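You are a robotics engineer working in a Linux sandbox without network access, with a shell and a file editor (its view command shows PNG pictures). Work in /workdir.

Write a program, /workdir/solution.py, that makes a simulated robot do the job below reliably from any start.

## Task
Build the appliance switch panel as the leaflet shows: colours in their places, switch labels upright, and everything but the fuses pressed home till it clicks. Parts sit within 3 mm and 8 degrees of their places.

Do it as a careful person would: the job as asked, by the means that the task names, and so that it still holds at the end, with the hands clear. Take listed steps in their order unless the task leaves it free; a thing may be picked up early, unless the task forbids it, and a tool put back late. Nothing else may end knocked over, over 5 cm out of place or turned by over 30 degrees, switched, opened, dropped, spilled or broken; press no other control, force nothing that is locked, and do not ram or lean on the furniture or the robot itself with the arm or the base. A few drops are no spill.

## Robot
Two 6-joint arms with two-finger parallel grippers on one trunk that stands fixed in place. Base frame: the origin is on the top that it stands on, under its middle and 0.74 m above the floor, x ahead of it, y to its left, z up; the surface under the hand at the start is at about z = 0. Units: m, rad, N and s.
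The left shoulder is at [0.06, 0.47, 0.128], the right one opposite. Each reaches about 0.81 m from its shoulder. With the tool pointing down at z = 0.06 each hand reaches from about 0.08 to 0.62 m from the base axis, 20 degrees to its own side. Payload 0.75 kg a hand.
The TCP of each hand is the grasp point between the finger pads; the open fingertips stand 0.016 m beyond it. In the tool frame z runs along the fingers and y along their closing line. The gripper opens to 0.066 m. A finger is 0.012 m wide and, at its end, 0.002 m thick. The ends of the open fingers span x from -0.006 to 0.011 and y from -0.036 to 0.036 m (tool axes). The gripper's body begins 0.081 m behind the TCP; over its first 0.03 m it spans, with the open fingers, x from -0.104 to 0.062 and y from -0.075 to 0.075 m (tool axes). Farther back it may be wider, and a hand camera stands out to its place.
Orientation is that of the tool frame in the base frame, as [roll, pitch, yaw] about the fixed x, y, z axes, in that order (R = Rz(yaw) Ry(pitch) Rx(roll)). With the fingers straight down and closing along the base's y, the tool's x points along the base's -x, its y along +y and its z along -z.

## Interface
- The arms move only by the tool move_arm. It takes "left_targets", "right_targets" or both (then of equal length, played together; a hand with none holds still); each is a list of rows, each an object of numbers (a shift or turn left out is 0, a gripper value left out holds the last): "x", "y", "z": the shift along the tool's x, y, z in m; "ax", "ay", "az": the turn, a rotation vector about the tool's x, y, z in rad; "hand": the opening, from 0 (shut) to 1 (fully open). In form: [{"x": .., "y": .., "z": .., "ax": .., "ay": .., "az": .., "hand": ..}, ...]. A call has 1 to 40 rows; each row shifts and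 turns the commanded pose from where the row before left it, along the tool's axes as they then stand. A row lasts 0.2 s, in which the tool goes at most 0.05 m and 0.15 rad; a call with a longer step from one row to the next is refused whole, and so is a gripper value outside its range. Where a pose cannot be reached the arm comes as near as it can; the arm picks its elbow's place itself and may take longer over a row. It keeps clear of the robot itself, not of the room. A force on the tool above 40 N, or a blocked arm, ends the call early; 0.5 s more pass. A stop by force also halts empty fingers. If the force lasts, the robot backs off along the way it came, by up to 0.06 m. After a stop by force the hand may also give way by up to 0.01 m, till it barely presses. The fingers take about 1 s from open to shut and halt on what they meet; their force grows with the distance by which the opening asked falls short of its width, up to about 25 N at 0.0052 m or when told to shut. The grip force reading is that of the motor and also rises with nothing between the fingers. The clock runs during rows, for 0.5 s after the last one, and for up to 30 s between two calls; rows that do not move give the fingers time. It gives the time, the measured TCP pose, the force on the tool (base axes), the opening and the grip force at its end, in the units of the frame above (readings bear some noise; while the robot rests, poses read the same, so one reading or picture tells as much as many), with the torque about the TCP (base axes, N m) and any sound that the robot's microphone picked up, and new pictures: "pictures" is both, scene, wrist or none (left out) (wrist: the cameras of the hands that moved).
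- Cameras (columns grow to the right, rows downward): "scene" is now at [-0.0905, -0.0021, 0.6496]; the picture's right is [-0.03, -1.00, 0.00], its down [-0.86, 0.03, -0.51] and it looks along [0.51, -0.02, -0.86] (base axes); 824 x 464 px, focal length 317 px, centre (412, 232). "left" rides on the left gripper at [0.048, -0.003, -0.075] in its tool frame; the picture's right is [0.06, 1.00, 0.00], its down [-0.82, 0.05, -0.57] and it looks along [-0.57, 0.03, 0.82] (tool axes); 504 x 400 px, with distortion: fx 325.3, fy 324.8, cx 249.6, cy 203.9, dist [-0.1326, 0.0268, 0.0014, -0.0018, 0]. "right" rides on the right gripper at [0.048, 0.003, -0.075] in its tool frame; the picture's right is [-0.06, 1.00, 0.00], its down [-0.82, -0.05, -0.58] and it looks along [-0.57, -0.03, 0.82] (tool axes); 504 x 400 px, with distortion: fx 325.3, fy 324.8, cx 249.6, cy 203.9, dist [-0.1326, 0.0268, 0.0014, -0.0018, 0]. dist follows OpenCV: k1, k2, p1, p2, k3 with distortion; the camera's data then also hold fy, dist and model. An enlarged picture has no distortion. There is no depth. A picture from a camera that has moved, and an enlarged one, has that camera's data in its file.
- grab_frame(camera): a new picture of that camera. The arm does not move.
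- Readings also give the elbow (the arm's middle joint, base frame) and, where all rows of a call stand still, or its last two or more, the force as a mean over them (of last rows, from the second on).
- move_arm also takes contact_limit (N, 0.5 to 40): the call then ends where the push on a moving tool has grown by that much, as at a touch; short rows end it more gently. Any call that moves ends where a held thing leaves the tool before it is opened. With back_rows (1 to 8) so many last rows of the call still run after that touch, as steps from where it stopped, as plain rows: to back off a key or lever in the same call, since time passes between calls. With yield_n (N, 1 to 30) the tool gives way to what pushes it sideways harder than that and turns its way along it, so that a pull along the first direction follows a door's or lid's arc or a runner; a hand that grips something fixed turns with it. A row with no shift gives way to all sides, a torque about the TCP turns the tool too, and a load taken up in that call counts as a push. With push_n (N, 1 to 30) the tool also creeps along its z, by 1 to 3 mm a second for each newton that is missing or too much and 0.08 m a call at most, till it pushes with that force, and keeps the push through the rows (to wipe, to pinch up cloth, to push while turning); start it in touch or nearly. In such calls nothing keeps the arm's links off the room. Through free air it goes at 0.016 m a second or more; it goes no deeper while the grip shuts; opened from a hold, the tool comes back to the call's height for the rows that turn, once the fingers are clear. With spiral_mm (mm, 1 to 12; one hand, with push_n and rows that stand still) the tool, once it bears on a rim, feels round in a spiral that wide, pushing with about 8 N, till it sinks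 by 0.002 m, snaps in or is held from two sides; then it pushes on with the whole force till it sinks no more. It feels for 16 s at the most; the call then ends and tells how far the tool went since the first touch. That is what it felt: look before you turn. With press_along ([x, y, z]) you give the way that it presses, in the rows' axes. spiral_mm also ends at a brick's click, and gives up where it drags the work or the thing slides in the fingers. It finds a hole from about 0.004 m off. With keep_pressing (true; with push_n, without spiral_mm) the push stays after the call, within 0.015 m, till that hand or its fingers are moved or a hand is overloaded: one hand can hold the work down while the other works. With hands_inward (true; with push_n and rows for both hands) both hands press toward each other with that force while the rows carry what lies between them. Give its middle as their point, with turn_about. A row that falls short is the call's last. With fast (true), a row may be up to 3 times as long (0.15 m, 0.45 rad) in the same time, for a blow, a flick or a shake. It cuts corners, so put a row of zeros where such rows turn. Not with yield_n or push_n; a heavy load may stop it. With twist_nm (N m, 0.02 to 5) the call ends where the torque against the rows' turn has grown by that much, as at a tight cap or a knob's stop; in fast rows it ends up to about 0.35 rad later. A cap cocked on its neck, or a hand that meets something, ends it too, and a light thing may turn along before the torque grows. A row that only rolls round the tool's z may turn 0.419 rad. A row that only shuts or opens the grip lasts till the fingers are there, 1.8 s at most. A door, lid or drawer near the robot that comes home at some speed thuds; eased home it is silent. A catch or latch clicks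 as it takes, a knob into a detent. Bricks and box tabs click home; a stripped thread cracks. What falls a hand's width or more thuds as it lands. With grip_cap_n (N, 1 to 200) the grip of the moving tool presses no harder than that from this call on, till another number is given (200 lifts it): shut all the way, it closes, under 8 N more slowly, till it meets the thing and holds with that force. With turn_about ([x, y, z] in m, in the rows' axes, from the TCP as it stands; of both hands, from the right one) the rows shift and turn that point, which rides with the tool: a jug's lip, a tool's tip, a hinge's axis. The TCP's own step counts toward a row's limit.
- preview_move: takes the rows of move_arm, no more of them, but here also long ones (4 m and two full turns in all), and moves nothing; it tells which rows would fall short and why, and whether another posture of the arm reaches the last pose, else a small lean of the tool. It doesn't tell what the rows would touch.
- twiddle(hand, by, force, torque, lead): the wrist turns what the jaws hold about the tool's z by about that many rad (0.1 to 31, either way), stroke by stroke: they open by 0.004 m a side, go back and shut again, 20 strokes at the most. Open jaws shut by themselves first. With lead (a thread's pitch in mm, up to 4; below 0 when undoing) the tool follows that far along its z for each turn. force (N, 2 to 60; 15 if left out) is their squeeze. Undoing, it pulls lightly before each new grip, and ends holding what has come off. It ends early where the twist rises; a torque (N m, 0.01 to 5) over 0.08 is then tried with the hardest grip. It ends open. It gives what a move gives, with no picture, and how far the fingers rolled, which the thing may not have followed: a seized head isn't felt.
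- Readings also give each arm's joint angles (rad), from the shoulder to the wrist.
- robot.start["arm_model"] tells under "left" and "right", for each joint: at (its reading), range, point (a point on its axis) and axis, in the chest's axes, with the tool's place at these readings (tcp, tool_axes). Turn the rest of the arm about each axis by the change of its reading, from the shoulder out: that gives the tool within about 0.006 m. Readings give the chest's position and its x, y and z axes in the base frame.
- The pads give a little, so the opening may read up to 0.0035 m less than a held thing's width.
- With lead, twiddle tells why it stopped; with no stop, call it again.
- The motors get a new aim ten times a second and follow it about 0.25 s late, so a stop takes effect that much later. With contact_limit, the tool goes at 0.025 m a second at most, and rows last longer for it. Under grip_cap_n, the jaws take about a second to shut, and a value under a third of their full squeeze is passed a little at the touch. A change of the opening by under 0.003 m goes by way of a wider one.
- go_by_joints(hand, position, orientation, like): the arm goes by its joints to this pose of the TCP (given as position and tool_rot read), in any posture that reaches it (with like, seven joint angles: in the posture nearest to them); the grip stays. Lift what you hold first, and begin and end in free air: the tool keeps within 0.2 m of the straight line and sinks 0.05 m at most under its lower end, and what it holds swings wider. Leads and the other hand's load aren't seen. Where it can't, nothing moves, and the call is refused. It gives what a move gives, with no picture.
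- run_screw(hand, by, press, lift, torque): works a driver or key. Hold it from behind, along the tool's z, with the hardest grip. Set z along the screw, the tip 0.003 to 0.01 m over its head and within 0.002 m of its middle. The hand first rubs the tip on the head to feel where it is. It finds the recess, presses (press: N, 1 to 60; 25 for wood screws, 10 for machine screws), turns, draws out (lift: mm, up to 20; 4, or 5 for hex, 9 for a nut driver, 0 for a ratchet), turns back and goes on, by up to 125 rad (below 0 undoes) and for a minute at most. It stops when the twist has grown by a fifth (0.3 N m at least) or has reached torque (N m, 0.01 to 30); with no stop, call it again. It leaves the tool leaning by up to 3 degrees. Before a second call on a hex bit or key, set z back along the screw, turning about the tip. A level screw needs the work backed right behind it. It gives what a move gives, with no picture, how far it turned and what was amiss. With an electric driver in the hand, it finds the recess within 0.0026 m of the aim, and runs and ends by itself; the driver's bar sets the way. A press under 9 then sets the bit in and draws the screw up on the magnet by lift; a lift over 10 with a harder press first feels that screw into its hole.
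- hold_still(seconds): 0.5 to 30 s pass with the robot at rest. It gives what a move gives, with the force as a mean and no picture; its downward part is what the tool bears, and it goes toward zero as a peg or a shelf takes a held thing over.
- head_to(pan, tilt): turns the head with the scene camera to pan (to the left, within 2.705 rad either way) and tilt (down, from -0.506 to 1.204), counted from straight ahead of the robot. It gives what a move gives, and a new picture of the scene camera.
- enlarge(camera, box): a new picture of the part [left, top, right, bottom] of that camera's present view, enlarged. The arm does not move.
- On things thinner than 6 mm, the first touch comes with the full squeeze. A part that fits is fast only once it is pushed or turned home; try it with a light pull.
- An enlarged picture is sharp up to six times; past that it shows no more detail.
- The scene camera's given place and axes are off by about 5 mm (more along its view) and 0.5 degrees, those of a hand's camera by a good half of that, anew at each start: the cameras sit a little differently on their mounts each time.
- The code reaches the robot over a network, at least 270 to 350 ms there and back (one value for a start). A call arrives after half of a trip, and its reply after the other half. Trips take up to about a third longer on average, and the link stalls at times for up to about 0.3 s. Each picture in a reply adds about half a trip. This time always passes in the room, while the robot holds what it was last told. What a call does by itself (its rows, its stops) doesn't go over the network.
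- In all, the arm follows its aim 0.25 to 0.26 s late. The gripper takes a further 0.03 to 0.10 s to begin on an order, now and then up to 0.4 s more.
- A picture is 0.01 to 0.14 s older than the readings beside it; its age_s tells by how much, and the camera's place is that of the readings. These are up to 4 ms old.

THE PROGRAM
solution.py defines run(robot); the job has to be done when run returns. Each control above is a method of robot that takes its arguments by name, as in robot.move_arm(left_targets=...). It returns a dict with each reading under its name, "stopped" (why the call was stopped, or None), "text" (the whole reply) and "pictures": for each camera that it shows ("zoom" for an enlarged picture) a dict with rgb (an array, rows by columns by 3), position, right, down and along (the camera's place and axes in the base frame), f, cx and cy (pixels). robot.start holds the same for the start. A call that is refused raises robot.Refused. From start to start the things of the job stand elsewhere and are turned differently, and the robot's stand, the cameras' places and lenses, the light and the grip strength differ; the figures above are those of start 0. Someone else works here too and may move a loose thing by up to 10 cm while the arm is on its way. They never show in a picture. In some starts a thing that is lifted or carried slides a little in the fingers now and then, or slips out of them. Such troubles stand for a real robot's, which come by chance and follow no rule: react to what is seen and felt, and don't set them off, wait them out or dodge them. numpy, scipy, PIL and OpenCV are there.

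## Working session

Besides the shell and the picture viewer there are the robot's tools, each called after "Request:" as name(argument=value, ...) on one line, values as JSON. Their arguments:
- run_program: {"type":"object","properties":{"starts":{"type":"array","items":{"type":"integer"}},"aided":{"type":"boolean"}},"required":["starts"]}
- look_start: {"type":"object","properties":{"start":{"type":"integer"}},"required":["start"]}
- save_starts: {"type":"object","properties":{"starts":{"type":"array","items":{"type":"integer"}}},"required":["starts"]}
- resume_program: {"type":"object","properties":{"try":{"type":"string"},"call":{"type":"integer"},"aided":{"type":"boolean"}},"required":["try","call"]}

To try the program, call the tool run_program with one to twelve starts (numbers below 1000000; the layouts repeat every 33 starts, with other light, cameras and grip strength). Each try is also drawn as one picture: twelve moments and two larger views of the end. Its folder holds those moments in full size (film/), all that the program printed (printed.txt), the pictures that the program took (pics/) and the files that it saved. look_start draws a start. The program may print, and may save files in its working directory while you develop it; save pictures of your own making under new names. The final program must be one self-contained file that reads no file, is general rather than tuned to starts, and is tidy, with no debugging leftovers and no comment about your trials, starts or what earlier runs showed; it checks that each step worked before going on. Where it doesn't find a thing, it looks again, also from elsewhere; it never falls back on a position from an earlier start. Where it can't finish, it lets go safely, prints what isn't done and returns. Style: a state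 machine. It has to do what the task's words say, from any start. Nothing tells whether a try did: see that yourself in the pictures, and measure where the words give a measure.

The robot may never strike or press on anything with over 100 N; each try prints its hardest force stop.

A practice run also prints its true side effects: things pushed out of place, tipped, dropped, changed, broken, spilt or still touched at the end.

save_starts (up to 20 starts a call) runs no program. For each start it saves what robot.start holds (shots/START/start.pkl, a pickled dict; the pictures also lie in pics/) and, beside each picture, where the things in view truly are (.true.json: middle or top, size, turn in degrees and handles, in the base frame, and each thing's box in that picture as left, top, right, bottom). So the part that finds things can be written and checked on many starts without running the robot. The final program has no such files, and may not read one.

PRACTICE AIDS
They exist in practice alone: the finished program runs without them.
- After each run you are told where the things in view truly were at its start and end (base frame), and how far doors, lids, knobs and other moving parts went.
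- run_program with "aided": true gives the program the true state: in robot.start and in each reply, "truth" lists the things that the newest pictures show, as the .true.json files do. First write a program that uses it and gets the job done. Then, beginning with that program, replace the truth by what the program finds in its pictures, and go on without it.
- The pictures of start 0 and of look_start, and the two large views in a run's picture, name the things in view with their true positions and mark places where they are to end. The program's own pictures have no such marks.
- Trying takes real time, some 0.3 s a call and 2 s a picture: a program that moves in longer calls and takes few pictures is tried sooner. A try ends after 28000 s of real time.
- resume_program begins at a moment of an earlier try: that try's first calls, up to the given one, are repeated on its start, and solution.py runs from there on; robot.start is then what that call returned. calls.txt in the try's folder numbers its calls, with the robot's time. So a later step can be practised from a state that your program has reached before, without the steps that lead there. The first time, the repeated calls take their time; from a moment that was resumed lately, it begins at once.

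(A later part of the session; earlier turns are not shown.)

```bash
cd /workdir; cat src/g_robot.py; cat dev/hooks.py; cat dev/red.py dev/build.py
```

```text
# ---------------------------------------------------------------- the robot

SIDES = ("left", "right")
OPEN = 0.066
TIP = np.array([3.7, 0.0, 16.0]) * MM
STIFFNESS = np.array([170.0, 230.0, 430.0, 90.0, 135.0, 30.0])


def rod(start, end, width):
    """A drum of this width in mm round a line, as a shape and its frame."""
    way = unit(end - start)
    rot = turn(unit(np.cross(EZ, way)) * math.acos(np.clip(way[2], -1, 1)))
    return block_shape(width, -width / 2, norm(end - start) / MM + width / 2), pose(start, rot)


FOOT, COLUMN = block_shape(226, 0, 8), block_shape(152, 0, 200)
MAST = [(block_shape(104, 0, 45), np.eye(4)), (block_shape(76, 0, 95), np.eye(4)),
        rod(np.array([-0.002, 0, 0.1]), np.array([-0.09, 0, 0.5]), 40)]


def camera_frame(picture):
    u, _, vt = np.linalg.svd(np.column_stack([picture["right"], picture["down"], picture["along"]]))
    return pose(picture["position"], u @ vt)


def weight_torques(shoulder, joints):
    """Roughly what the arm's own weight asks of each joint."""
    tool, points, axes = links(shoulder, joints)
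    torques = np.zeros(6)
    for mass, at, count in ((0.8, points[1:3].mean(0), 2), (0.6, points[2:4].mean(0), 3), (0.2, points[4], 3),
                            (0.9, points[4] + 0.08 * tool[:3, 2], 6)):
        torques[:count] += (np.cross(at - points, -9.81 * mass * EZ) * axes).sum(1)[:count]
    return torques


def tool_heading(frame):
    """The yaw of tool_rot that closes the fingers along the same line."""
    return math.atan2(-frame[0, 1], frame[1, 1])


class Link:
    """The robot's controls with the newest readings, and a count of the sounds heard."""

    def __init__(self, robot):
        self.robot, self.reading, self.heard = robot, robot.start, Counter()

    def call(self, control, **arguments):
        reply = getattr(self.robot, control)(**arguments)
        if "left_position" in reply:
            self.reading = reply
        for sound in ("snap", "pop", "thud"):
            self.heard[sound] += str(reply.get("heard")).count(sound)
        return reply

    def attempt(self, control, **arguments):
        """A call that may be refused, which gives None."""
        try:
            return self.call(control, **arguments)
        except self.robot.Refused:
            return None

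    def catches(self):
        """How many catches hold: each snaps as it takes and pops as it lets go."""
        return self.heard["snap"] - self.heard["pop"]


class Calibration:
    """A Kalman filter for what the readings leave out: joint offsets and flex, camera mounts, the housing's place."""

    ARMS = {"left": 0, "right": 18}
    HOUSING, SCENE = slice(36, 42), slice(42, 48)

    def __init__(self):
        arm = np.r_[np.full(6, 0.03), np.array([0.1, 1, 6, 6, 6, 0.1]) * MM, np.full(3, 5 * MM), np.full(3, 0.4 * DEG)]
        housing = (0.3, 0.3, 0.7 * MM, 0.02 * DEG, 0.02 * DEG, 3 * DEG)
        self.state = np.zeros(48)
        self.spread = np.diag(np.r_[arm, arm, housing, np.full(3, 6 * MM), np.full(3, 0.5 * DEG)] ** 2)
        self.state[38] = DECK * MM

    def bend(self, arm, joints, state=None):
        """How far the joints truly stand from these readings."""
        own = (self.state if state is None else state)[self.ARMS[arm.side]:]
        return own[:6] + own[6:12] * weight_torques(arm.shoulder, joints)

    def tool(self, arm, joints, state=None):
        return links(arm.shoulder, joints + self.bend(arm, joints, state))[0]

    def mount(self, arm, state=None):
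        return nudged(arm.mount, (self.state if state is None else state)[self.ARMS[arm.side]:][12:18])

    def housing(self, state=None):
        return nudged(np.eye(4), (self.state if state is None else state)[self.HOUSING])

    def scene(self, given, state=None):
        return given @ nudged(np.eye(4), (self.state if state is None else state)[self.SCENE])

    def expect(self, predict, floor):
        """The frame that predict makes of the state, its slopes by the state, and its information matrix."""
        frame = predict(self.state)
        slopes = np.column_stack([gap(frame, predict(self.state + step)) for step in np.eye(48) * 1e-5]) / 1e-5
        return frame, slopes, np.linalg.inv(slopes @ self.spread @ slopes.T + floor)

    def learn(self, frame, slopes, fit, floor):
        """Takes in a fit of the frame that was expected; returns how surprising it was."""
        noise = np.linalg.inv(fit.told + belief(0.1, 1.0)) + floor
        miss = gap(frame, fit.frame)
        weight = np.linalg.inv(slopes @ self.spread @ slopes.T + noise)
        surprise = float(miss @ weight @ miss)
        weight = np.linalg.inv(slopes @ self.spread @ slopes.T + noise * max(1.0, surprise / 15))
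        gain = self.spread @ slopes.T @ weight
        self.state = self.state + gain @ miss
        self.spread = self.spread - gain @ slopes @ self.spread
        return surprise


class Friction:
    """Learns how far each joint trails its aim: an offset, and a dead band to either side of it."""

    def __init__(self):
        self.offset = np.zeros(6)
        self.band = np.array([3.5, 17.0, 9.0, 3.5, 3.5, 4.5]) * MM
        self.spread = np.array([np.diag([4 * MM, 0.3 * band]) ** 2 for band in self.band])

    def lag(self, load, way):
        sag = np.array([0, -4 + 3.5 * load[1], 7, 0, 1.5, 0]) * MM
        return sag + self.offset - way * self.band

    def learn(self, miss, way, travel):
        for j in range(6):
            self.spread[j] += np.diag([0.7 * MM + min(0.03 * travel, 4 * MM), 0.03 * self.band[j]]) ** 2
            if way[j]:
                slopes = np.array([1.0, -way[j]])
                gain = self.spread[j] @ slopes / (slopes @ self.spread[j] @ slopes + (1.2 * MM) ** 2)
                self.offset[j] += gain[0] * miss[j]
                self.band[j] = max(self.band[j] + gain[1] * miss[j], 1 * MM)
                self.spread[j] -= np.outer(gain, slopes @ self.spread[j])


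class Arm:
    """One arm, moved by true tool frames: it allows for the calibration and for the joints' friction."""

    def __init__(self, link, calibration, side):
        self.link, self.calibration, self.side = link, calibration, side
        self.shoulder = np.array(link.reading["arm_model"][side]["point"][1]) + link.reading["chest position"]
        self.mount = inverse(self.read_frame()) @ camera_frame(link.reading["pictures"][side])
        self.friction = Friction()
        self.aim, self.sag = self.read_frame(), np.zeros(6)
        self.exact = self.short = False

    def read(self, name):
        return self.link.reading[self.side + "_" + name]

    def read_frame(self):
        return pose(self.read("position"), Rotation.from_euler("xyz", self.read("tool_rot")).as_matrix())

    def joints(self):
        roll = self.read("joint angles")[6] * (-1 if self.side == "left" else 1)
        return solve_joints(self.shoulder, self.read_frame(), roll, stretch=True)

    def tool(self):
        return self.calibration.tool(self, self.joints())

    def opening(self):
        return self.read("grip_width")

    def tip(self):
        return carry(self.tool(), TIP)

    def support(self):
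        """The upward force on the tool, as a mean where the last call gave one."""
        return self.link.reading.get(self.side + "_mean force", self.read("contact_force"))[2]

    def readings_for(self, tool, roll=0.0):
        joints = solve_joints(self.shoulder, tool, roll, stretch=True)
        return joints - self.calibration.bend(self, joints - self.calibration.bend(self, joints))

    def glide(self, start, end, pace, around=False):
        """Frames that ease from start to end: straight, or round the shoulder with the wrist's roll kept in range."""
        ends = [start, end]
        offsets = [frame[:3, 3] - self.shoulder for frame in ends]
        polar = np.array([(math.atan2(y, x), math.hypot(x, y), z) for x, y, z in offsets])
        yaws = [bearing + wrap(tool_heading(frame) - bearing) for frame, bearing in zip(ends, polar[:, 0])]
        if not around:
            yaws[1] = yaws[0] + wrap(yaws[1] - yaws[0])
        rests = [turn(-EZ * yaw) @ frame[:3, :3] for frame, yaw in zip(ends, yaws)]
        swing = turn_vector(rests[1] @ rests[0].T)
        length = norm(offsets[1] - offsets[0]) * (1.3 if around else 1.0)
        count = math.ceil(1.7 * max(length / pace, (abs(yaws[1] - yaws[0]) + norm(swing)) / 0.14)) + 1
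        frames = []
        for share in np.arange(1, count + 1) / count:
            share -= 0.7 * math.sin(2 * math.pi * share) / (2 * math.pi)
            bearing, radius, height = polar[0] + share * (polar[1] - polar[0])
            offset = np.array([radius * math.cos(bearing), radius * math.sin(bearing), height]) if around else (
                offsets[0] + share * (offsets[1] - offsets[0]))
            rot = turn(EZ * (yaws[0] + share * (yaws[1] - yaws[0]))) @ turn(swing * share) @ rests[0]
            frames.append(pose(self.shoulder + offset, rot))
        return frames

    def go(self, tool, pace=0.03, **options):
        return self.follow(self.glide(self.tool(), tool, pace), **options)

    def follow(self, frames, **options):
        path = [self.joints()]
        for frame in frames:
            path.append(self.readings_for(frame, path[-1][5]))
        return self.steer(path[1:], **options)

    def steer(self, path, free=True, **options):
        """Moves through joint readings; only in free air does the miss at the end tell about friction."""
        before = anchor = self.joints()
        lag = before - self.aim_joints()
        way, aims = np.zeros(6), []
        for k, joints in enumerate(path):
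            ahead = path[min(k + 1, len(path) - 1)] - anchor
            moving = np.abs(ahead) > 1 * MM
            way, anchor = np.where(moving, np.sign(ahead), way), np.where(moving, joints, anchor)
            aim = joints - np.where(way, self.friction.lag(weight_torques(self.shoulder, joints), way), lag)
            aims.append(links(self.shoulder, aim)[0])
        view = self.send(aims, **options)
        if free and self.exact:
            self.friction.learn(self.joints() - path[-1], way, norm(path[-1] - before))
        return view

    def creep(self, point, shift, twist=0.0, rub=0.0, **options):
        """Shifts a point a little: up or down by the whole arm, sideways by the wrist, which has the least friction.

        With rub, the point goes round a spiral of that radius on its way."""
        joints = self.joints()
        slopes = jacobian(self.shoulder, joints + self.calibration.bend(self, joints), point)
        ways = np.column_stack([np.linalg.solve(slopes, np.eye(6)[2]), np.eye(6)[:, 3:]])
        step = ways @ np.linalg.solve(slopes[[0, 1, 2, 5]] @ ways, np.r_[shift, twist])
        count = math.ceil(norm(shift) / (3 * MM)) + 1
        path = [joints + step * share for share in np.arange(1, count + 1) / count]
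        for angle in np.arange(1, 25) * math.pi / 4 if rub else ():
            radius = rub * abs(math.sin(angle / 6)) ** 0.5
            circle = radius * np.array([math.cos(angle), math.sin(angle), 9 * math.sin(0.7 * angle)])
            path.append(joints + step + np.r_[0, 0, 0, np.linalg.solve(slopes[[0, 1, 5], 3:], circle)])
        return self.steer(path, **options)

    def give(self, point):
        """How far the point yields to a push from below, in m/N."""
        return float(jacobian(self.shoulder, self.joints(), point)[2] ** 2 @ (1 / STIFFNESS))

    def settle(self, **options):
        """Takes the strain off the joints, so that they stay where they are."""
        joints = self.joints()
        aim = joints - self.friction.lag(weight_torques(self.shoulder, joints), 0)
        return self.send([links(self.shoulder, aim)[0]], **options)

    def relax(self, seconds):
        """Lets the joints creep in free air till no friction strains them, and notes how far they then sag."""
        self.settle(still=2)
        if seconds:
            self.link.call("hold_still", seconds=seconds)
        self.sag = self.aim_joints() - self.joints()

    def rebase(self):
        """After a stop the commanded pose is uncertain; going by the joints, in free air, makes it known again."""
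        if not self.exact:
            aim = shifted(self.read_frame(), EZ * 5 * MM)
            reply = self.link.attempt("go_by_joints", hand=self.side, position=aim[:3, 3].tolist(),
                                      orientation=Rotation.from_matrix(aim[:3, :3]).as_euler("xyz").tolist(),
                                      like=list(self.read("joint angles")))
            if reply:
                self.exact = not reply["stopped"]
                self.aim = aim if self.exact else self.read_frame()

    def aim_joints(self):
        return solve_joints(self.shoulder, self.aim, self.joints()[5], stretch=True)

    def sprung(self, joints, force):
        """The aim that lies as far beyond these joints as it takes for this force at the fingertips."""
        slopes = jacobian(self.shoulder, joints, carry(self.aim, TIP))[:3]
        return links(self.shoulder, joints + slopes.T @ force / STIFFNESS)[0]

    def wound(self, force):
        """The aim at which the fingertips push with this much more force."""
        return self.sprung(self.aim_joints(), force)

    def bearing(self, joints, force):
        """The aim at which the fingertips of the relaxed arm, held at these joints, push with just this force."""
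        return self.sprung(joints + self.sag, force)

    def rows(self, aims, shift, angle):
        """Rows that lead through these aims in steps no longer than shift and angle, and the last aim."""
        rows, now = [], self.aim
        for aim in aims:
            step = gap(now, aim)
            count = math.ceil(max(norm(step[:3]) / shift, norm(step[3:]) / angle, 1e-9))
            for _ in range(count):
                local = np.kron(np.eye(2), now[:3, :3].T) @ step / count
                rows.append(dict(zip(("x", "y", "z", "ax", "ay", "az"), map(float, local))))
                now = nudged(now, step / count)
        return rows, now

    def can_follow(self, frames):
        """Asks the robot whether it would keep clear of itself on the way through these frames."""
        stride = math.ceil(len(frames) / 30)
        aims = [links(self.shoulder, self.readings_for(frame))[0] for frame in frames[::-stride][::-1]]
        reply = self.link.call("preview_move", **{self.side + "_targets": self.rows(aims, 1.0, 3.0)[0]})
        return "robot's body" not in reply["text"]

    def send(self, aims, hand=None, still=0, picture=False, **options):
        """Plays these aims as rows, one after the other."""
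        rows, self.aim = self.rows(aims, 0.049, 0.148)
        if hand is not None:
            rows = rows or [{}]
            rows[0]["hand"] = float(np.clip(hand / OPEN, 0, 1))
        rows += [{}] * still
        while rows:
            batch, rows = rows[:40], rows[40:]
            pictures = "wrist" if picture and not rows else "none"
            reply = self.link.call("move_arm", **{self.side + "_targets": batch}, pictures=pictures, **options)
            self.short = bool(reply["stopped"]) or any("out of reach" in key for key in reply)
            if self.short:
                self.aim, self.exact = self.read_frame(), False
                break
        if picture and self.side not in reply["pictures"]:
            reply = self.link.call("grab_frame", camera=self.side)
        return self.view(reply["pictures"][self.side]) if picture else None

    def view(self, picture):
        return View(picture, self.tool() @ self.calibration.mount(self))

    def jaws(self):
        """The fingers as something that hides edges."""
        return jaw_shape(self.opening()), self.tool()

    def foot(self):
        at = pose(self.shoulder * (1, 1, 0))
        return [(FOOT, at), (COLUMN, at)]

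    def limbs(self):
        tool, points, _ = links(self.shoulder, self.joints())
        return [rod(points[1], points[2], 90), rod(points[2], points[4], 70), rod(points[4], tool[:3, 3], 150)]


# ---- dev hooks
import pickle, time, os, json, traceback
np.set_printoptions(linewidth=200,suppress=True,precision=1)
U=np.array([1e3,1e3,1e3,1/DEG,1/DEG,1/DEG])
class _Dev: n=0; log=[]; fits=[]; depth=0; out=None; shapes={}; events=[]; job=None; infit=False; state=''
def say(*a):
    if _Dev.out is None: _Dev.out=open('log.txt','w',buffering=1)
    print(f'[{_Dev.n}]',*a,file=_Dev.out)
_call=Link.call
def _hcall(self,control,**kw):
    r=_call(self,control,**kw); _Dev.n+=1
    d={k:v for k,v in r.items() if k not in('pictures','text','truth')}; d['pics']={c:{k:v for k,v in p.items() if k!='rgb'} for c,p in (r.get('pictures') or {}).items()}
    for c,p in (r.get('pictures') or {}).items():
        p['name']=f'{_Dev.n:04d}_{c}'
        if c!='zoom': cv2.imwrite('p'+p['name']+'.jpg',np.ascontiguousarray(p['rgb'])[:,:,::-1],[cv2.IMWRITE_JPEG_QUALITY,97,cv2.IMWRITE_JPEG_SAMPLING_FACTOR,cv2.IMWRITE_JPEG_SAMPLING_FACTOR_444])
    d['call']=control; d['kw']=kw; d['n']=_Dev.n; _Dev.log.append(d)
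    known=('time','left_','right_','chest','head','left joints allow','right joints allow','truth','scene','left:','right:','zoom','stops so far','taken','every row')
    extra=[l for l in r['text'].split('\n') if l.strip() and not l.startswith(known)]
    if extra and control!='enlarge': say('   !!',' | '.join(extra)[:260])
    return r
Link.call=_hcall
_vinit=View.__init__
def _hview(self,picture,frame):
    _vinit(self,picture,frame); self.name=picture.get('name','start'); self.meta={k:v for k,v in picture.items() if k!='rgb'}
View.__init__=_hview
_bv=Station.bench_view
def _hbv(self):
    v=_bv(self); v.name=f'{_Dev.n:04d}_bench'; cv2.imwrite('p'+v.name+'.jpg',v.rgb[:,:,::-1],[cv2.IMWRITE_JPEG_QUALITY,95,cv2.IMWRITE_JPEG_SAMPLING_FACTOR,cv2.IMWRITE_JPEG_SAMPLING_FACTOR_444])
    _Dev.events.append(dict(n=_Dev.n,what='bench',view=(v.name,v.meta,v.frame),cal=self.calibration.state.copy(),joints=[a.joints() for a in self.arms],fixtures={k:f for k,(s,f) in self.fixtures.items()},
        known=[(p.kind.name,p.colour,p.frame) for p in self.parts],built=[str(s) for s in _Dev.job.built])); return v
Station.bench_view=_hbv
def _sh(s):
    key=(len(s.rows),len(s.solids),float(np.abs(s.rows).sum()),float(np.abs(np.vstack(s.corners)).sum()) if s.corners else 0)
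    if key not in _Dev.shapes: _Dev.shapes[key]=('SHAPE',{k:(list(v) if isinstance(v,list) else v) for k,v in s.__dict__.items()})
    return _Dev.shapes[key]
def _flat(o):
    if isinstance(o,Shape): return _sh(o)
    if isinstance(o,(list,tuple)): return type(o)(_flat(x) for x in o)
    if isinstance(o,dict): return {k:_flat(v) for k,v in o.items()}
    return o
_last=[None]
def _wrapfit(fn,name):
    def w(views,shape,*a,**k):
        _Dev.depth+=1
        try: f=fn(views,shape,*a,**k)
        finally: _Dev.depth-=1
        if _Dev.depth==0 and not(name=='refine' and _Dev.infit):
            _last[0]=f; _Dev.fits.append(dict(n=_Dev.n,fn=name,views=[(v.name,v.meta,v.frame) for v in views],shape=_sh(shape),a=_flat(a),k=_flat(k),frame=f.frame,share=f.share,count=f.count))
        return f
    return w
search=_wrapfit(search,'search')
_ff=Finder.fit
def _hff(self,kind,colour,starts,*a,**k):
    _Dev.infit=True; p=_ff(self,kind,colour,starts,*a,**k); _Dev.infit=False; v=self.view
    if 'bench' not in v.name:
        if len(starts)==1 or p.score>GOOD: say('  fit',kind.name,p.colour,'%.2f'%p.score,gap(starts[0],p.frame)*U)
        _Dev.fits.append(dict(n=_Dev.n,fn='fit',views=[(v.name,v.meta,v.frame)],shape=_sh(kind.shape),a=(),k=dict(blockers=_flat(self.blockers[8:9])),frame=p.frame,share=p.score,count=0))
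    return p
Finder.fit=_hff
def _state(name):
    fn=getattr(Job,name)
    def w(self):
        _Dev.job=self; _Dev.state=name; t=time.process_time(); nxt=fn(self); m=self.move; x=''
        if name=='plan' and nxt==self.approach:
            T=m.frame@m.grip.tool; G=m.goal@m.grip.tool
            x='== %s %s -> %s | %s tilt %.0f yaw %.0f>%.0f open %.0f cost %.1f at %s'%(m.part.colour,m.part.kind.name,m.step or 'bench %s'%m.goal[:2,3],m.arm.side,math.asin(np.clip(T[:3,2]@turn(EZ*tool_heading(T))[:,0],-1,1))/DEG,tool_heading(T)/DEG,tool_heading(G)/DEG,m.opening*1e3,m.cost,(m.frame[:3,3]*1e3).round())+' elb %.2f %.2f'%(solve_joints(m.arm.shoulder,T)[2],solve_joints(m.arm.shoulder,G)[2])
        if name in('survey','search'):
            x='%d parts, missing %s, clutter %s'%(len(self.station.parts),[(k.name,c) for k,c in self.missing()],[(f[:2,3]*1e3).round().tolist() for s,f in self.station.clutter])
        if name=='calibrate': x=str(self.station.calibration.state[36:48]*np.r_[U,U])+str({k:(f[:2,3]*1e3).round() for k,(s,f) in self.station.fixtures.items()})
        if name=='audit' and nxt!=self.survey: x='## %s unclicked %d jarred %s'%(m.step,self.due()-self.link.catches(),self.jarred)
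        if name=='audit' and self.doubts: x+=' doubts %d'%self.doubts
        if name=='grasp': x='opening %.1f'%(m.arm.opening()*1e3)+(' held %s'%(gap(inverse(m.grip.tool),self.held)*U) if nxt!=self.withdraw else '')
        if name=='inspect' and _last[0]: x='share %.2f %s'%(_last[0].share,gap(np.eye(4),inverse(self.home())@_last[0].frame)*U)
        say(name,'>',getattr(nxt,'__name__',None),x,'(%.0fs)'%(time.process_time()-t) if time.process_time()-t>5 else ''); return nxt
    w.__name__=name; setattr(Job,name,w)
for _n in [n for n,f in vars(Job).items() if callable(f) and f.__code__.co_argcount==1 and n not in('run','pending','wanted','missing','stage','__init__','home','offset','snapped','clicked','due','clear_off','ledge','remedies')]: _state(_n)
refine=_wrapfit(refine,'refine')
_sheld=Job.see_held
def _hheld(self,view,**k):
    h=self.held; n=len(_Dev.fits); r=_sheld(self,view,**k); d=gap(h,self.held)*U; self._hs=' '.join('%.2f'%f['share'] for f in _Dev.fits[n:])
    if k or not r or norm(d)>1e-6: say('  held',r,self._hs,d)
    return r
Job.see_held=_hheld
_meas=Job.measure
def _hmeas(self,view):
    f=_meas(self,view)
    if f: say('  rel',self._hs,'| %.2f'%_last[0].share,self.offset()*U,'F',np.array(self.move.arm.read('contact_force')).round())
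    return f
Job.measure=_hmeas
_creep=Arm.creep
def _hcreep(self,point,shift,twist=0.,rub=0.,**k):
    a=self.tip(); v=_creep(self,point,shift,twist,rub,**k); J=_Dev.job
    say('  creep',np.asarray(shift)*1e3,'rub %.1f'%(rub*1e3) if rub else '','>',(self.tip()-a)*1e3,*(('rel',(J.offset()*U)[[0,1,2,5]]) if _Dev.state=='insert' else ()),'F',np.array(self.read('contact_force')).round()); return v
Arm.creep=_hcreep
_ph=Job.push_home
def _hph(self,spot,catches,most,rate):
    a=_Dev.n; owed=catches-self.link.catches(); h0=Counter(self.link.heard); _ph(self,spot,catches,most,rate); arm=self.move.arm; s=arm.side; L=[d for d in _Dev.log[a-1:] if s+'_position' in d]; out=[]
    r=unit((spot-arm.shoulder)*(1,1,0)); A=np.array([r,np.cross(EZ,r),EZ])
    for d in L:
        T=pose(d[s+'_position'],Rotation.from_euler('xyz',d[s+'_tool_rot']).as_matrix()); q=solve_joints(arm.shoulder,T,arm.joints()[5],stretch=True); T=arm.calibration.tool(arm,q)
        h=A@(carry(T,TIP)-carry(press_frame(spot,T[:3,:3]),TIP))*1e3; F=A@d.get(s+'_mean force',d[s+'_contact_force']); out.append('%.1f,%.1f,%.1f/%.0f,%.0f%s'%(*h,F[0],F[2],'*'+d['heard'].replace(', ','+') if d.get('heard') else ''))
    d=self.link.heard-h0; say('  ramp',' '.join(out))
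    say('  ## push',self.move.step.kind.name,self.move.step.y,s[0],'tilt %.0f'%(math.acos(-T[2,2])/DEG),'elb %.2f'%q[2],'owed',owed,'steps',len(L)-2,'S%dP%d'%(d['snap'],d['pop']),'last',L[-1].get('heard') or '')
Job.push_home=_hph
def dump():
    pickle.dump(_Dev.log,open('log.pkl','wb')); pickle.dump(_Dev.fits,open('fits.pkl','wb')); pickle.dump(_Dev.events,open('events.pkl','wb'))
def guarded(fn):
    def run(robot):
        try: fn(robot)
        except Exception: say(traceback.format_exc()); print(traceback.format_exc()[-600:])
        finally: dump()
    return run
# reduced build: fuse row only, no survey between steps
_ls=leaflet_stages
def leaflet_stages():
    s=_ls(); return [s[0][1:],s[2],s[3][1:],s[4],s[5]]
_aud=Job.audit
def audit(self):
    n=_aud(self)
    return self.plan if n==self.survey and self.pending() and self.move.step in self.built and not self.missing() else n
Job.audit=audit
import sys,glob
parts=[open(f).read().rstrip('\n')+'\n\n\n' for f in sorted(glob.glob('/workdir/src/*.py'))]
if len(sys.argv)>1: parts+=[open('/workdir/dev/hooks.py').read()]+[open(f).read() for f in sys.argv[1:]]+['\nrun=guarded(run)\n']
src=''.join(parts).rstrip('\n')+'\n'; compile(src,'solution.py','exec'); open('/workdir/solution.py','w').write(src); print(len(src.split('\n')),'lines')
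```

```bash
cd /workdir; cat src/h_station.py src/i_plan.py
```

```text
# ---------------------------------------------------------------- looking and moving about

CLEAR = 0.155
ARM_NOISE = np.linalg.inv(belief(0.6 * MM, 0.15 * DEG))
LENS_NOISE = np.linalg.inv(belief(0.2 * MM, 0.15 * DEG))
JOINT_LOW = np.array([-2.9, -1.6, 0.56, -1.3, 0.25, -2.85])
JOINT_HIGH = np.array([2.9, 1.15, 2.9, 1.3, 2.05, 2.85])


def joints_for(arm, tool):
    """The joints for a tool frame, if they keep well within their ranges."""
    joints = solve_joints(arm.shoulder, tool)
    return joints if joints is not None and ((joints > JOINT_LOW) & (joints < JOINT_HIGH)).all() else None


def viewpoint(arm, target, yaw, tilt, distance, angle=25 * DEG):
    """The tool frame that shows the target from that far, at this angle off the fingers' direction."""
    rot = tool_rot(yaw, tilt)
    return pose(target - rot @ (arm.mount[:3, 3] + distance * np.array([-math.sin(angle), 0, math.cos(angle)])), rot)


def raised(arm, tool, height):
    """The tool frame lifted to this height, and drawn toward the shoulder where the arm is too short for that."""
    out = shifted(tool, EZ * max(height - tool[2, 3], 0))
    inward = unit((arm.shoulder - tool[:3, 3]) * (1, 1, 0))
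    while norm(out[:3, 3] - HAND * out[:3, 2] - arm.shoulder) > 0.597:
        out = shifted(out, 3 * MM * inward)
    return out


def pixel_reach(view, frame, trust):
    """How far in the picture a frame this well known may lie from where it is expected."""
    spread = np.linalg.inv(trust)[:3, :3]
    side = view.frame[:3, :2]
    return 3 * math.sqrt(np.trace(side.T @ spread @ side) / 2) * view.focal[0] / norm(frame[:3, 3] - view.eye)


def clearance(points, things, limit=30 * MM):
    """How far each point, in an array of any shape, lies from the table and the things."""
    flat = points.reshape(-1, 3)
    out = np.minimum(flat[:, 2] + 5 * MM, limit)
    for shape, frame in things:
        radius = np.linalg.norm(np.vstack(shape.corners), axis=1).max() + limit
        near = np.flatnonzero((np.abs(flat[:, 0] - frame[0, 3]) < radius) & (np.abs(flat[:, 1] - frame[1, 3]) < radius))
        out[near] = np.minimum(out[near], shape.distance(carry(inverse(frame), flat[near]), limit))
    return out.reshape(points.shape[:-1])


def hand_room(tools, opening, things, lifts=(0,)):
    """For each tool frame, lifted by each of the lifts, the least clearance of the fingers and of the body."""
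    tools = np.array(tools).reshape(-1, 4, 4)
    rooms = []
    for points in hand_points(opening):
        placed = points @ tools[:, :3, :3].transpose(0, 2, 1) + tools[:, None, :3, 3]
        rooms.append(np.min([clearance(placed + EZ * lift, things).min(1) for lift in lifts], axis=0))
    return rooms


def spot_shape(view, shape, starts, height):
    """Looks for a fixed thing that stands level at this height, near any of the starts."""
    tried = sorted((slide(view, shape, start, (), 24) for start in starts), key=lambda t: -t[0])
    fits = []
    for _, frame in tried[:6]:
        x, y, z = view.on_level(view.project(frame[:3, 3]), height)[0]
        fits.append(search([view], shape, flat_pose(x, y, z, heading(frame)), belief((0.02, 0.02, 0.003), (0.004, 0.01, 0.1)),
                           8, rolls=np.arange(-3, 4, 3) * DEG, keep=1))
    return max(fits, key=lambda fit: fit.share)


class Station:
    """Both arms, the cameras, the panel as far as it is built and what lies round it."""

    def __init__(self, robot):
        self.link = Link(robot)
        self.calibration = Calibration()
        self.arms = [Arm(self.link, self.calibration, side) for side in SIDES]
        self.panel = housing_shape()
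        self.fixtures, self.parts, self.clutter = {}, [], []
        self.overview = None

    def housing(self):
        return self.calibration.housing()

    def fixed_things(self):
        return [(self.panel, self.housing()), *MAST, *self.arms[0].foot(), *self.arms[1].foot()]

    def obstacles(self, without=None):
        return (self.fixed_things() + list(self.fixtures.values()) + self.clutter
                + [(part.kind.shape, part.frame) for part in self.parts if part is not without])

    # moving

    def route(self, arm, goal, pace=0.04):
        """Up, across and down to the goal."""
        start = arm.tool()
        rises = [raised(arm, frame, min(frame[2, 3] + 0.05, CLEAR)) for frame in (start, goal)]
        stops = [start, raised(arm, start, CLEAR), raised(arm, goal, CLEAR), goal]
        for k, rise, end in ((3, rises[1], stops[2]), (1, rises[0], stops[1])):
            if norm((end - rise)[:2, 3]) > 5 * MM:
                stops.insert(k, rise)
        frames = []
        for start, end in zip(stops, stops[1:]):
            if norm(gap(start, end)) > 1 * MM:
                frames += arm.glide(start, end, pace, around=min(start[2, 3], end[2, 3]) > CLEAR - 1 * MM)
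        return frames or [goal]

    def travel(self, arm, goal, pace=0.04, **options):
        for other in self.arms:
            if other is not arm:
                self.park(other)
        arm.rebase()
        return arm.follow(self.route(arm, goal, pace), **options)

    def park(self, arm):
        yaw = math.copysign(35 * DEG, arm.shoulder[1])
        spot = pose(arm.shoulder + np.array([0.27 * math.cos(yaw), 0.27 * math.sin(yaw), 0.09]), tool_rot(yaw))
        for _ in range(3):
            arm.rebase()
            if norm(gap(arm.tool(), spot)[:3]) > 0.04:
                arm.follow(self.route(arm, spot, 0.05))

    # calibrating

    def scene_view(self, picture):
        return View(picture, self.calibration.scene(camera_frame(picture)))

    def zoom(self, box):
        return self.link.call("enlarge", camera="scene", box=[float(edge) for edge in box])["pictures"]["zoom"]

    def find_housing(self, tilt):
        """Finds the housing with the scene camera, and learns from it how that camera sits."""
        cal = self.calibration
        self.overview = self.link.call("head_to", pan=0.0, tilt=tilt)["pictures"]["scene"]
        view = self.scene_view(self.overview)
        starts = [flat_pose(x, y, DECK * MM, yaw * DEG) for x in (0.2, 0.28, 0.36, 0.44)
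                  for y in np.arange(-0.24, 0.25, 0.08) for yaw in (-5, 0, 5)]
        rough = spot_shape(view, self.panel, starts, DECK * MM)
        if rough.share < 0.5:
            return False
        cal.state[36:38] = rough.frame[:2, 3]
        middle = view.project(rough.frame[:3, 3])[0]
        picture = self.zoom(np.r_[middle - view.size / 7, middle + view.size / 7])
        view, given = self.scene_view(picture), camera_frame(picture)
        frame, slopes, trust = cal.expect(
            lambda state: view.frame @ inverse(cal.scene(given, state)) @ cal.housing(state), LENS_NOISE)
        fit = search([view], self.panel, rough.frame, trust, 16)
        if fit.share > 0.6:
            cal.learn(frame, slopes, fit, LENS_NOISE)
        return fit.share > 0.6

    def find_fixtures(self):
        """Finds the leaflet and the fuse rack, which the hands must keep clear of."""
        view, (x, y, _) = self.scene_view(self.overview), self.housing()[:3, 3]
        for name, shape, xs, ys, yaws in (
                ("leaflet", leaflet_shape(), (0.15, 0.25, 0.35, 0.45), np.arange(-0.3, 0.31, 0.1), (-6, -3, 0, 3, 6)),
                ("fuse rack", fuse_rack_shape(), (0.02, 0.1, 0.18), (-0.3, -0.23), (0,))):
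            fit = spot_shape(view, shape, [flat_pose(x + a, y + b, 0, c * DEG) for a, b, c in product(xs, ys, yaws)], 0.0)
            if fit.share > 0.5:
                self.fixtures[name] = (shape, flat_pose(*fit.frame[:2, 3], 0, heading(fit.frame)))

    def see_fingers(self, arm, view):
        """Learns from the fingertips in a view how the camera sits on the hand."""
        cal = self.calibration
        frame, slopes, trust = cal.expect(lambda state: view.frame @ inverse(cal.mount(arm, state)), LENS_NOISE)
        reach, shape = pixel_reach(view, frame, trust), finger_shape(arm.opening())
        fit = search([view], shape, frame, trust, max(reach, 6), depths=np.arange(-14, 15, 2) * MM if reach > 12 else (0,))
        if fit.share > 0.6:
            cal.learn(frame, slopes, fit, LENS_NOISE)
        return fit.share > 0.6

    def see_panel(self, arm, view, hiding=()):
        """Finds the panel in a hand's view and learns from it; returns its frame as the arm now reckons, or None."""
        cal, joints = self.calibration, arm.joints()
        frame, slopes, trust = cal.expect(lambda state: view.frame @ inverse(
            cal.tool(arm, joints, state) @ cal.mount(arm, state)) @ cal.housing(state), ARM_NOISE)
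        reach = pixel_reach(view, frame, trust)
        blockers, wide = [(*thing, 1 * MM) for thing in (arm.jaws(), *hiding)], reach > 16
        fit = search([view], self.panel, frame, trust / 4, max(reach, 8), blockers, keep=3 if wide else 1,
                     rolls=np.arange(-4, 5, 2) * DEG if wide else (0,), depths=(-12 * MM, 0, 12 * MM) if wide else (0,))
        if fit.share < 0.55:
            return None
        seen = inverse(view.frame) @ fit.frame
        cal.learn(frame, slopes, fit, ARM_NOISE)
        view.frame = arm.tool() @ cal.mount(arm)
        return view.frame @ seen

    def calibrate(self, arm):
        """Shows the hand's camera its fingers and the housing; tells whether it saw enough of both."""
        sign = -math.copysign(1, arm.shoulder[1])
        bare = pose(arm.shoulder + (0.27, 0, 0.02), tool_rot(0, -10 * DEG))
        fingers = sum(self.see_fingers(arm, self.travel(arm, bare, hand=opening, still=4, picture=True))
                      for opening in (0.055, 0.036, 0.016))
        panels = 0
        for yaw, tilt, distance in ((60, 10, 0.24), (90, 25, 0.19), (135, 10, 0.2), (90, -5, 0.2), (20, 5, 0.2),
                                    (-20, -5, 0.2), (60, 30, 0.2), (90, 10, 0.17)):
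            goal = raised(arm, viewpoint(arm, self.housing()[:3, 3], sign * yaw * DEG, tilt * DEG, distance), 0.11)
            if hand_room(goal, OPEN, self.obstacles())[1][0] > 25 * MM:
                panels += self.see_panel(arm, self.travel(arm, goal, hand=OPEN, still=1, picture=True)) is not None
        return fingers >= 2 and panels >= 3

    # surveying

    def bench_view(self):
        """The bench as the scene camera shows it, put together from enlarged pieces."""
        plain = self.scene_view(self.overview)
        width, height = plain.size
        rows = plain.project([(BENCH[1, 0], 0, 0.04), (BENCH[0, 0] + 0.02, 0, 0)])[:, 1]
        tall = min(max(np.ptp(rows) / 2, height / 3 + 1), height / 2)
        wide, zoom = tall * width / height, height / tall
        top = np.clip(rows.mean() - tall, 0, height - 2 * tall)
        whole = dict(self.overview, f=self.overview["f"] * zoom, cx=self.overview["cx"] * zoom,
                     cy=(self.overview["cy"] - top) * zoom, rgb=np.zeros((2 * height, round(width * zoom), 3), np.uint8))
        for upper, left in product((top, top + tall), np.linspace(0, width - wide, 3)):
            piece = self.zoom((left, upper, left + wide, upper + tall))
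            scale = whole["f"] / piece["f"]
            place = [(scale, 0, whole["cx"] - 0.5 - scale * (piece["cx"] - 0.5)),
                     (0, scale, whole["cy"] - 0.5 - scale * (piece["cy"] - 0.5))]
            size = whole["rgb"].shape[1::-1]
            covered = cv2.warpAffine(np.ones((height, width), np.uint8), np.array(place), size, flags=cv2.INTER_NEAREST)
            pasted = cv2.warpAffine(np.ascontiguousarray(piece["rgb"]), np.array(place), size, borderMode=cv2.BORDER_REPLICATE)
            whole["rgb"][covered > 0] = pasted[covered > 0]
        return self.scene_view(whole)

    def finder(self, view, hiding):
        return Finder(view, list(self.fixtures.values()), self.fixed_things() + hiding)

    def survey(self, wanted):
        """Looks over the bench with both arms out of the way."""
        for arm in self.arms:
            self.park(arm)
        finder = self.finder(self.bench_view(), self.arms[0].limbs() + self.arms[1].limbs())
        self.parts = finder.find(self.parts, wanted)
        racked = [part.middle() for part in self.parts if part.kind in YOKES and part.middle()[2] > RACK_TOP * MM]
        if racked and "yoke rack" not in self.fixtures:
            self.fixtures["yoke rack"] = (yoke_rack_shape(), flat_pose(*np.mean(racked, axis=0)[:2]))
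            finder.free &= ~finder.view.outline([self.fixtures["yoke rack"]], 3)
        self.clutter = finder.clutter()

    def hand_survey(self, arm, view, spot, wanted):
        """Looks over the bench round a spot with a hand's camera."""
        finder = self.finder(view, [arm.jaws()])
        far = [part for part in self.parts if norm(part.middle() - spot) > 0.1]
        finder.free &= view.outline([(block_shape(220, 0, 45), pose(spot))])
        for part in far:
            finder.claim(part)
        near = [part for part in self.parts if part not in far]
        self.parts = far + finder.find(near, wanted - Counter((part.kind, part.colour) for part in far))
# ---------------------------------------------------------------- choosing arm and grip

TILTS = np.arange(-30, 41, 5) * DEG
RISE = 45 * MM
OVER_HOME = 4 * MM
RELAY_COST = 3.0
BENCH_BEND, PANEL_BEND = 0.62, 0.85


@dataclass(eq=False)
class Grip:
    """A way to hold a part: the tool's frame in the part's, the width there and what speaks against it."""

    tool: np.ndarray
    width: float
    cost: float


@dataclass(eq=False)
class Move:
    """One lift of a part from its frame to a goal, which is a step's slot or else a spot on the bench."""

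    arm: Arm
    part: Part
    grip: Grip
    frame: np.ndarray
    opening: float
    goal: np.ndarray
    step: Step
    cost: float


def grips(kind):
    """The grips from above; round parts are turned by their twins."""
    found = []
    for side, width in enumerate(kind.widths):
        yaws = () if width is None else (90, -90) if kind.period > math.pi else (90,)
        for yaw, tilt in product(yaws, TILTS):
            rot = tool_rot((yaw - 90 * side) * DEG, tilt)
            depth = (kind.hold - kind.floor - 5 * abs(math.sin(tilt))) / math.cos(tilt)
            tool = pose(EZ * kind.hold * MM - rot @ (TIP - EZ * depth * MM), rot)
            found.append(Grip(tool, width * MM, ((tilt / DEG - 5) / 24) ** 2))
    return found


def press_frame(spot, rot):
    """The tool frame, turned by rot, at which the lowest corners of the fingertips lie round the spot."""
    return pose(spot - rot @ (TIP - EX * np.clip(rot[2, 0] * 30, -5, 5) * MM), rot)


def strain(arm, tool, bent):
    """What speaks against a tool frame for this arm: being folded up, or stretched out near the least elbow angle."""
    joints = joints_for(arm, tool)
    if joints is None or joints[2] < bent or joints_for(arm, shifted(tool, EZ * RISE)) is None:
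        return math.inf
    return (max(0, bent + 0.4 - joints[2]) / 0.3) ** 2 + (max(0, joints[2] - 2.5) / 0.4) ** 2 + 0.05 * joints[5] ** 2


def pose_costs(arm, tools, openings, things, bent):
    """For each tool frame its cost with the best of the openings, and that opening."""
    costs = np.array([strain(arm, tool, bent) for tool in tools])
    chosen, able = np.zeros(len(tools)), np.flatnonzero(np.isfinite(costs))
    if len(able):
        tightness = []
        for rank, opening in enumerate(openings):
            fingers, body = hand_room(np.array(tools)[able], opening, things, (0, RISE / 2))
            tight = 0.5 * rank + (np.maximum(0, 6 * MM - fingers) / (3 * MM)) ** 2 + ((30 * MM - body) / (15 * MM)) ** 2
            tightness.append(np.where((fingers > 1.5 * MM) & (body > 6 * MM), tight, math.inf))
        costs[able] += np.min(tightness, axis=0)
        chosen[able] = np.array(openings)[np.argmin(tightness, axis=0)]
    return costs, chosen


class Planner:
    """Finds the cheapest way for a part into its slot, if need be by way of a spot on the bench."""

    def __init__(self, station):
        self.station, self.refused = station, []
        self.grips = {}

    def options(self, kind, frame, things, rooms, bent, ways):
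        """For each arm and grip at this frame of a part: the cost, the twin of the frame to use and the opening."""
        ways = ways or self.grips.setdefault(kind, grips(kind))
        twins, table = np.array([frame @ twin for twin in kind.twins()]), {}
        for arm, width in product(self.station.arms, {grip.width for grip in ways}):
            alike = [grip for grip in ways if grip.width == width]
            tools = [twin @ grip.tool for grip in alike for twin in twins]
            costs, openings = pose_costs(arm, tools, [min(width + room, OPEN) for room in rooms], things, bent)
            for side, tool, penalty in self.refused:
                if side == arm.side:
                    costs += penalty * (np.abs(np.array(tools) - tool)[:, :3] < (0.3, 0.3, 0.3, 0.02)).all((1, 2))
            for grip, row, opening in zip(alike, costs.reshape(len(alike), -1), openings.reshape(len(alike), -1)):
                if np.isfinite(row.min()):
                    table[arm, grip] = (row.min(), twins[row.argmin()], opening[row.argmin()])
        return table

    def refuse(self, arm, tool, penalty=math.inf):
        """Speaks against tool frames like this one from now on."""
        self.refused.append((arm.side, tool, min(penalty, 1e3)))

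    def bench_options(self, part, frame, ways=None):
        return self.options(part.kind, frame, self.station.obstacles(part), (15 * MM, 8 * MM), BENCH_BEND, ways)

    def slot_options(self, step, things, room=4 * MM):
        frame = shifted(self.station.housing() @ step.slot, EZ * OVER_HOME)
        table = self.options(step.kind, frame, things, (room,), PANEL_BEND, None)
        return {key: value for key, value in table.items() if key[1].width == step.kind.widths[0] * MM}

    def revisit(self, step, built):
        """A move that only takes the hand back to a part in the panel, or None."""
        station = self.station
        rest = panel_shape([other for other in built if other.place != step.place])
        things = [(rest if shape is station.panel else shape, frame) for shape, frame in station.obstacles()]
        moves = [Move(arm, Part(step.kind, step.colour, goal), grip, goal, opening, goal, step, cost + grip.cost)
                 for (arm, grip), (cost, goal, opening) in self.slot_options(step, things, 8 * MM).items()]
        return min(moves, key=lambda move: move.cost, default=None)

    def upright(self, spot, opening):
        """The arm and the turn of its tool that come down on a spot most squarely, or None."""
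        ways, things = [], self.station.obstacles()
        for arm, tilt in product(self.station.arms, range(0, 41, 2)):
            x, y, _ = spot - arm.shoulder
            tool = press_frame(spot, tool_rot(math.atan2(y, x), tilt * DEG))
            joints = joints_for(arm, tool)
            if joints is not None and joints[2] > 0.9 and joints_for(arm, shifted(tool, EZ * 25 * MM)) is not None:
                if hand_room(tool, opening, things)[1][0] > 8 * MM:
                    ways.append((tilt - 3 * min(joints[2], 1.4), arm, tool[:3, :3]))
        return min(ways, key=lambda way: way[0])[1:] if ways else None

    def spots(self, part):
        """Free frames for the part on the bench between the arms."""
        grid = np.array([(x, y, 4 * MM) for x in np.arange(0.1, 0.56, 0.015) for y in np.arange(-0.36, 0.37, 0.015)])
        things = self.station.obstacles(part)
        room = np.min([shape.distance(carry(inverse(frame), grid), 0.09) for shape, frame in things], axis=0)
        far = np.max([np.linalg.norm((grid - arm.shoulder)[:, :2], axis=1) for arm in self.station.arms], axis=0)
        merit = np.where(room > min(part.kind.size[:2]) / 2 + 18 * MM, 2 * room - np.maximum(far, 0.55), -math.inf)
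        outline = part.kind.corners[:, None] + np.linspace(0, 1, 9)[:, None] * (part.kind.corners * (0, -2, 0))[:, None]
        for _ in range(6):
            if np.isfinite(merit.max()):
                x, y, _ = best = grid[merit.argmax()]
                merit[np.linalg.norm(grid - best, axis=1) < 0.07] = -math.inf
                frames = [flat_pose(x, y, 0, yaw) for yaw in part.kind.turns(30 * DEG)]
                yield from (frame for frame in frames if all(
                    shape.distance(carry(inverse(place) @ frame, outline.reshape(-1, 3)), 0.02).min() > 12 * MM
                    for shape, place in things))

    def plan(self, part, step):
        """The first move of the cheapest way, or None."""
        def best(sources, targets, goal_step=None, extra=0.0):
            moves = [Move(arm, part, grip, *sources[arm, grip][1:], targets[arm, grip][1], goal_step,
                          grip.cost + sources[arm, grip][0] + targets[arm, grip][0] + extra)
                     for arm, grip in sources if (arm, grip) in targets]
            return min(moves, key=lambda move: move.cost, default=None)

        here, there = self.bench_options(part, part.frame), self.slot_options(step, self.station.obstacles())
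        chosen = best(here, there, step)
        if not here or not there:
            return None
        least = sum(min(cost + key[1].cost for key, (cost, _, _) in table.items()) for table in (here, there))
        for frame in self.spots(part):
            if chosen and chosen.cost < least + RELAY_COST + 0.7:
                break
            between = self.bench_options(part, frame)
            second = best(between, there)
            first = best(here, between, None, second.cost + RELAY_COST) if second else None
            if first and (chosen is None or first.cost < chosen.cost):
                chosen = first
        return chosen if chosen and chosen.cost < 1e3 else None

    def aside(self, move, held):
        """The best frame on the bench for setting down the part as it now sits in the hand, or None."""
        grip, options = Grip(inverse(held), move.grip.width, 0.0), []
        for frame in self.spots(move.part):
            cost, twin, _ = self.bench_options(move.part, frame, [grip]).get((move.arm, grip), (math.inf, None, None))
            options.append((cost + 0.05 * len(options), twin))
        return min(options, key=lambda option: option[0], default=(0, None))[1]

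    def lookout(self, spot):
        """An arm and a tool frame from which its camera sees a spot on the bench, or None."""
        station, ways = self.station, []
        around = carry(inverse(station.housing()), spot + np.array(list(product((-0.015, 0.02), (-0.04, 0.04), (0.005,)))))
        for arm, yaw, tilt in product(station.arms, np.arange(0, 360, 30) * DEG, (-25 * DEG, -10 * DEG, 10 * DEG, 30 * DEG)):
            tool = viewpoint(arm, spot, yaw, tilt, 0.26, 20 * DEG)
            joints = joints_for(arm, tool)
            if joints is not None and tool[2, 3] > 0.1:
                eye = carry(inverse(station.housing()), (tool @ arm.mount)[:3, 3])
                cost = 5 * station.panel.hides(eye, around, 0).mean() + abs(tilt) + abs(joints[2] - 1.7) + 0.2 * abs(joints[5])
                ways.append((cost, arm, tool))
        for _, arm, tool in sorted(ways, key=lambda way: way[0]):
            if min(room[0] for room in hand_room(tool, OPEN, station.obstacles())) > 20 * MM:
                return arm, tool
        return None
```

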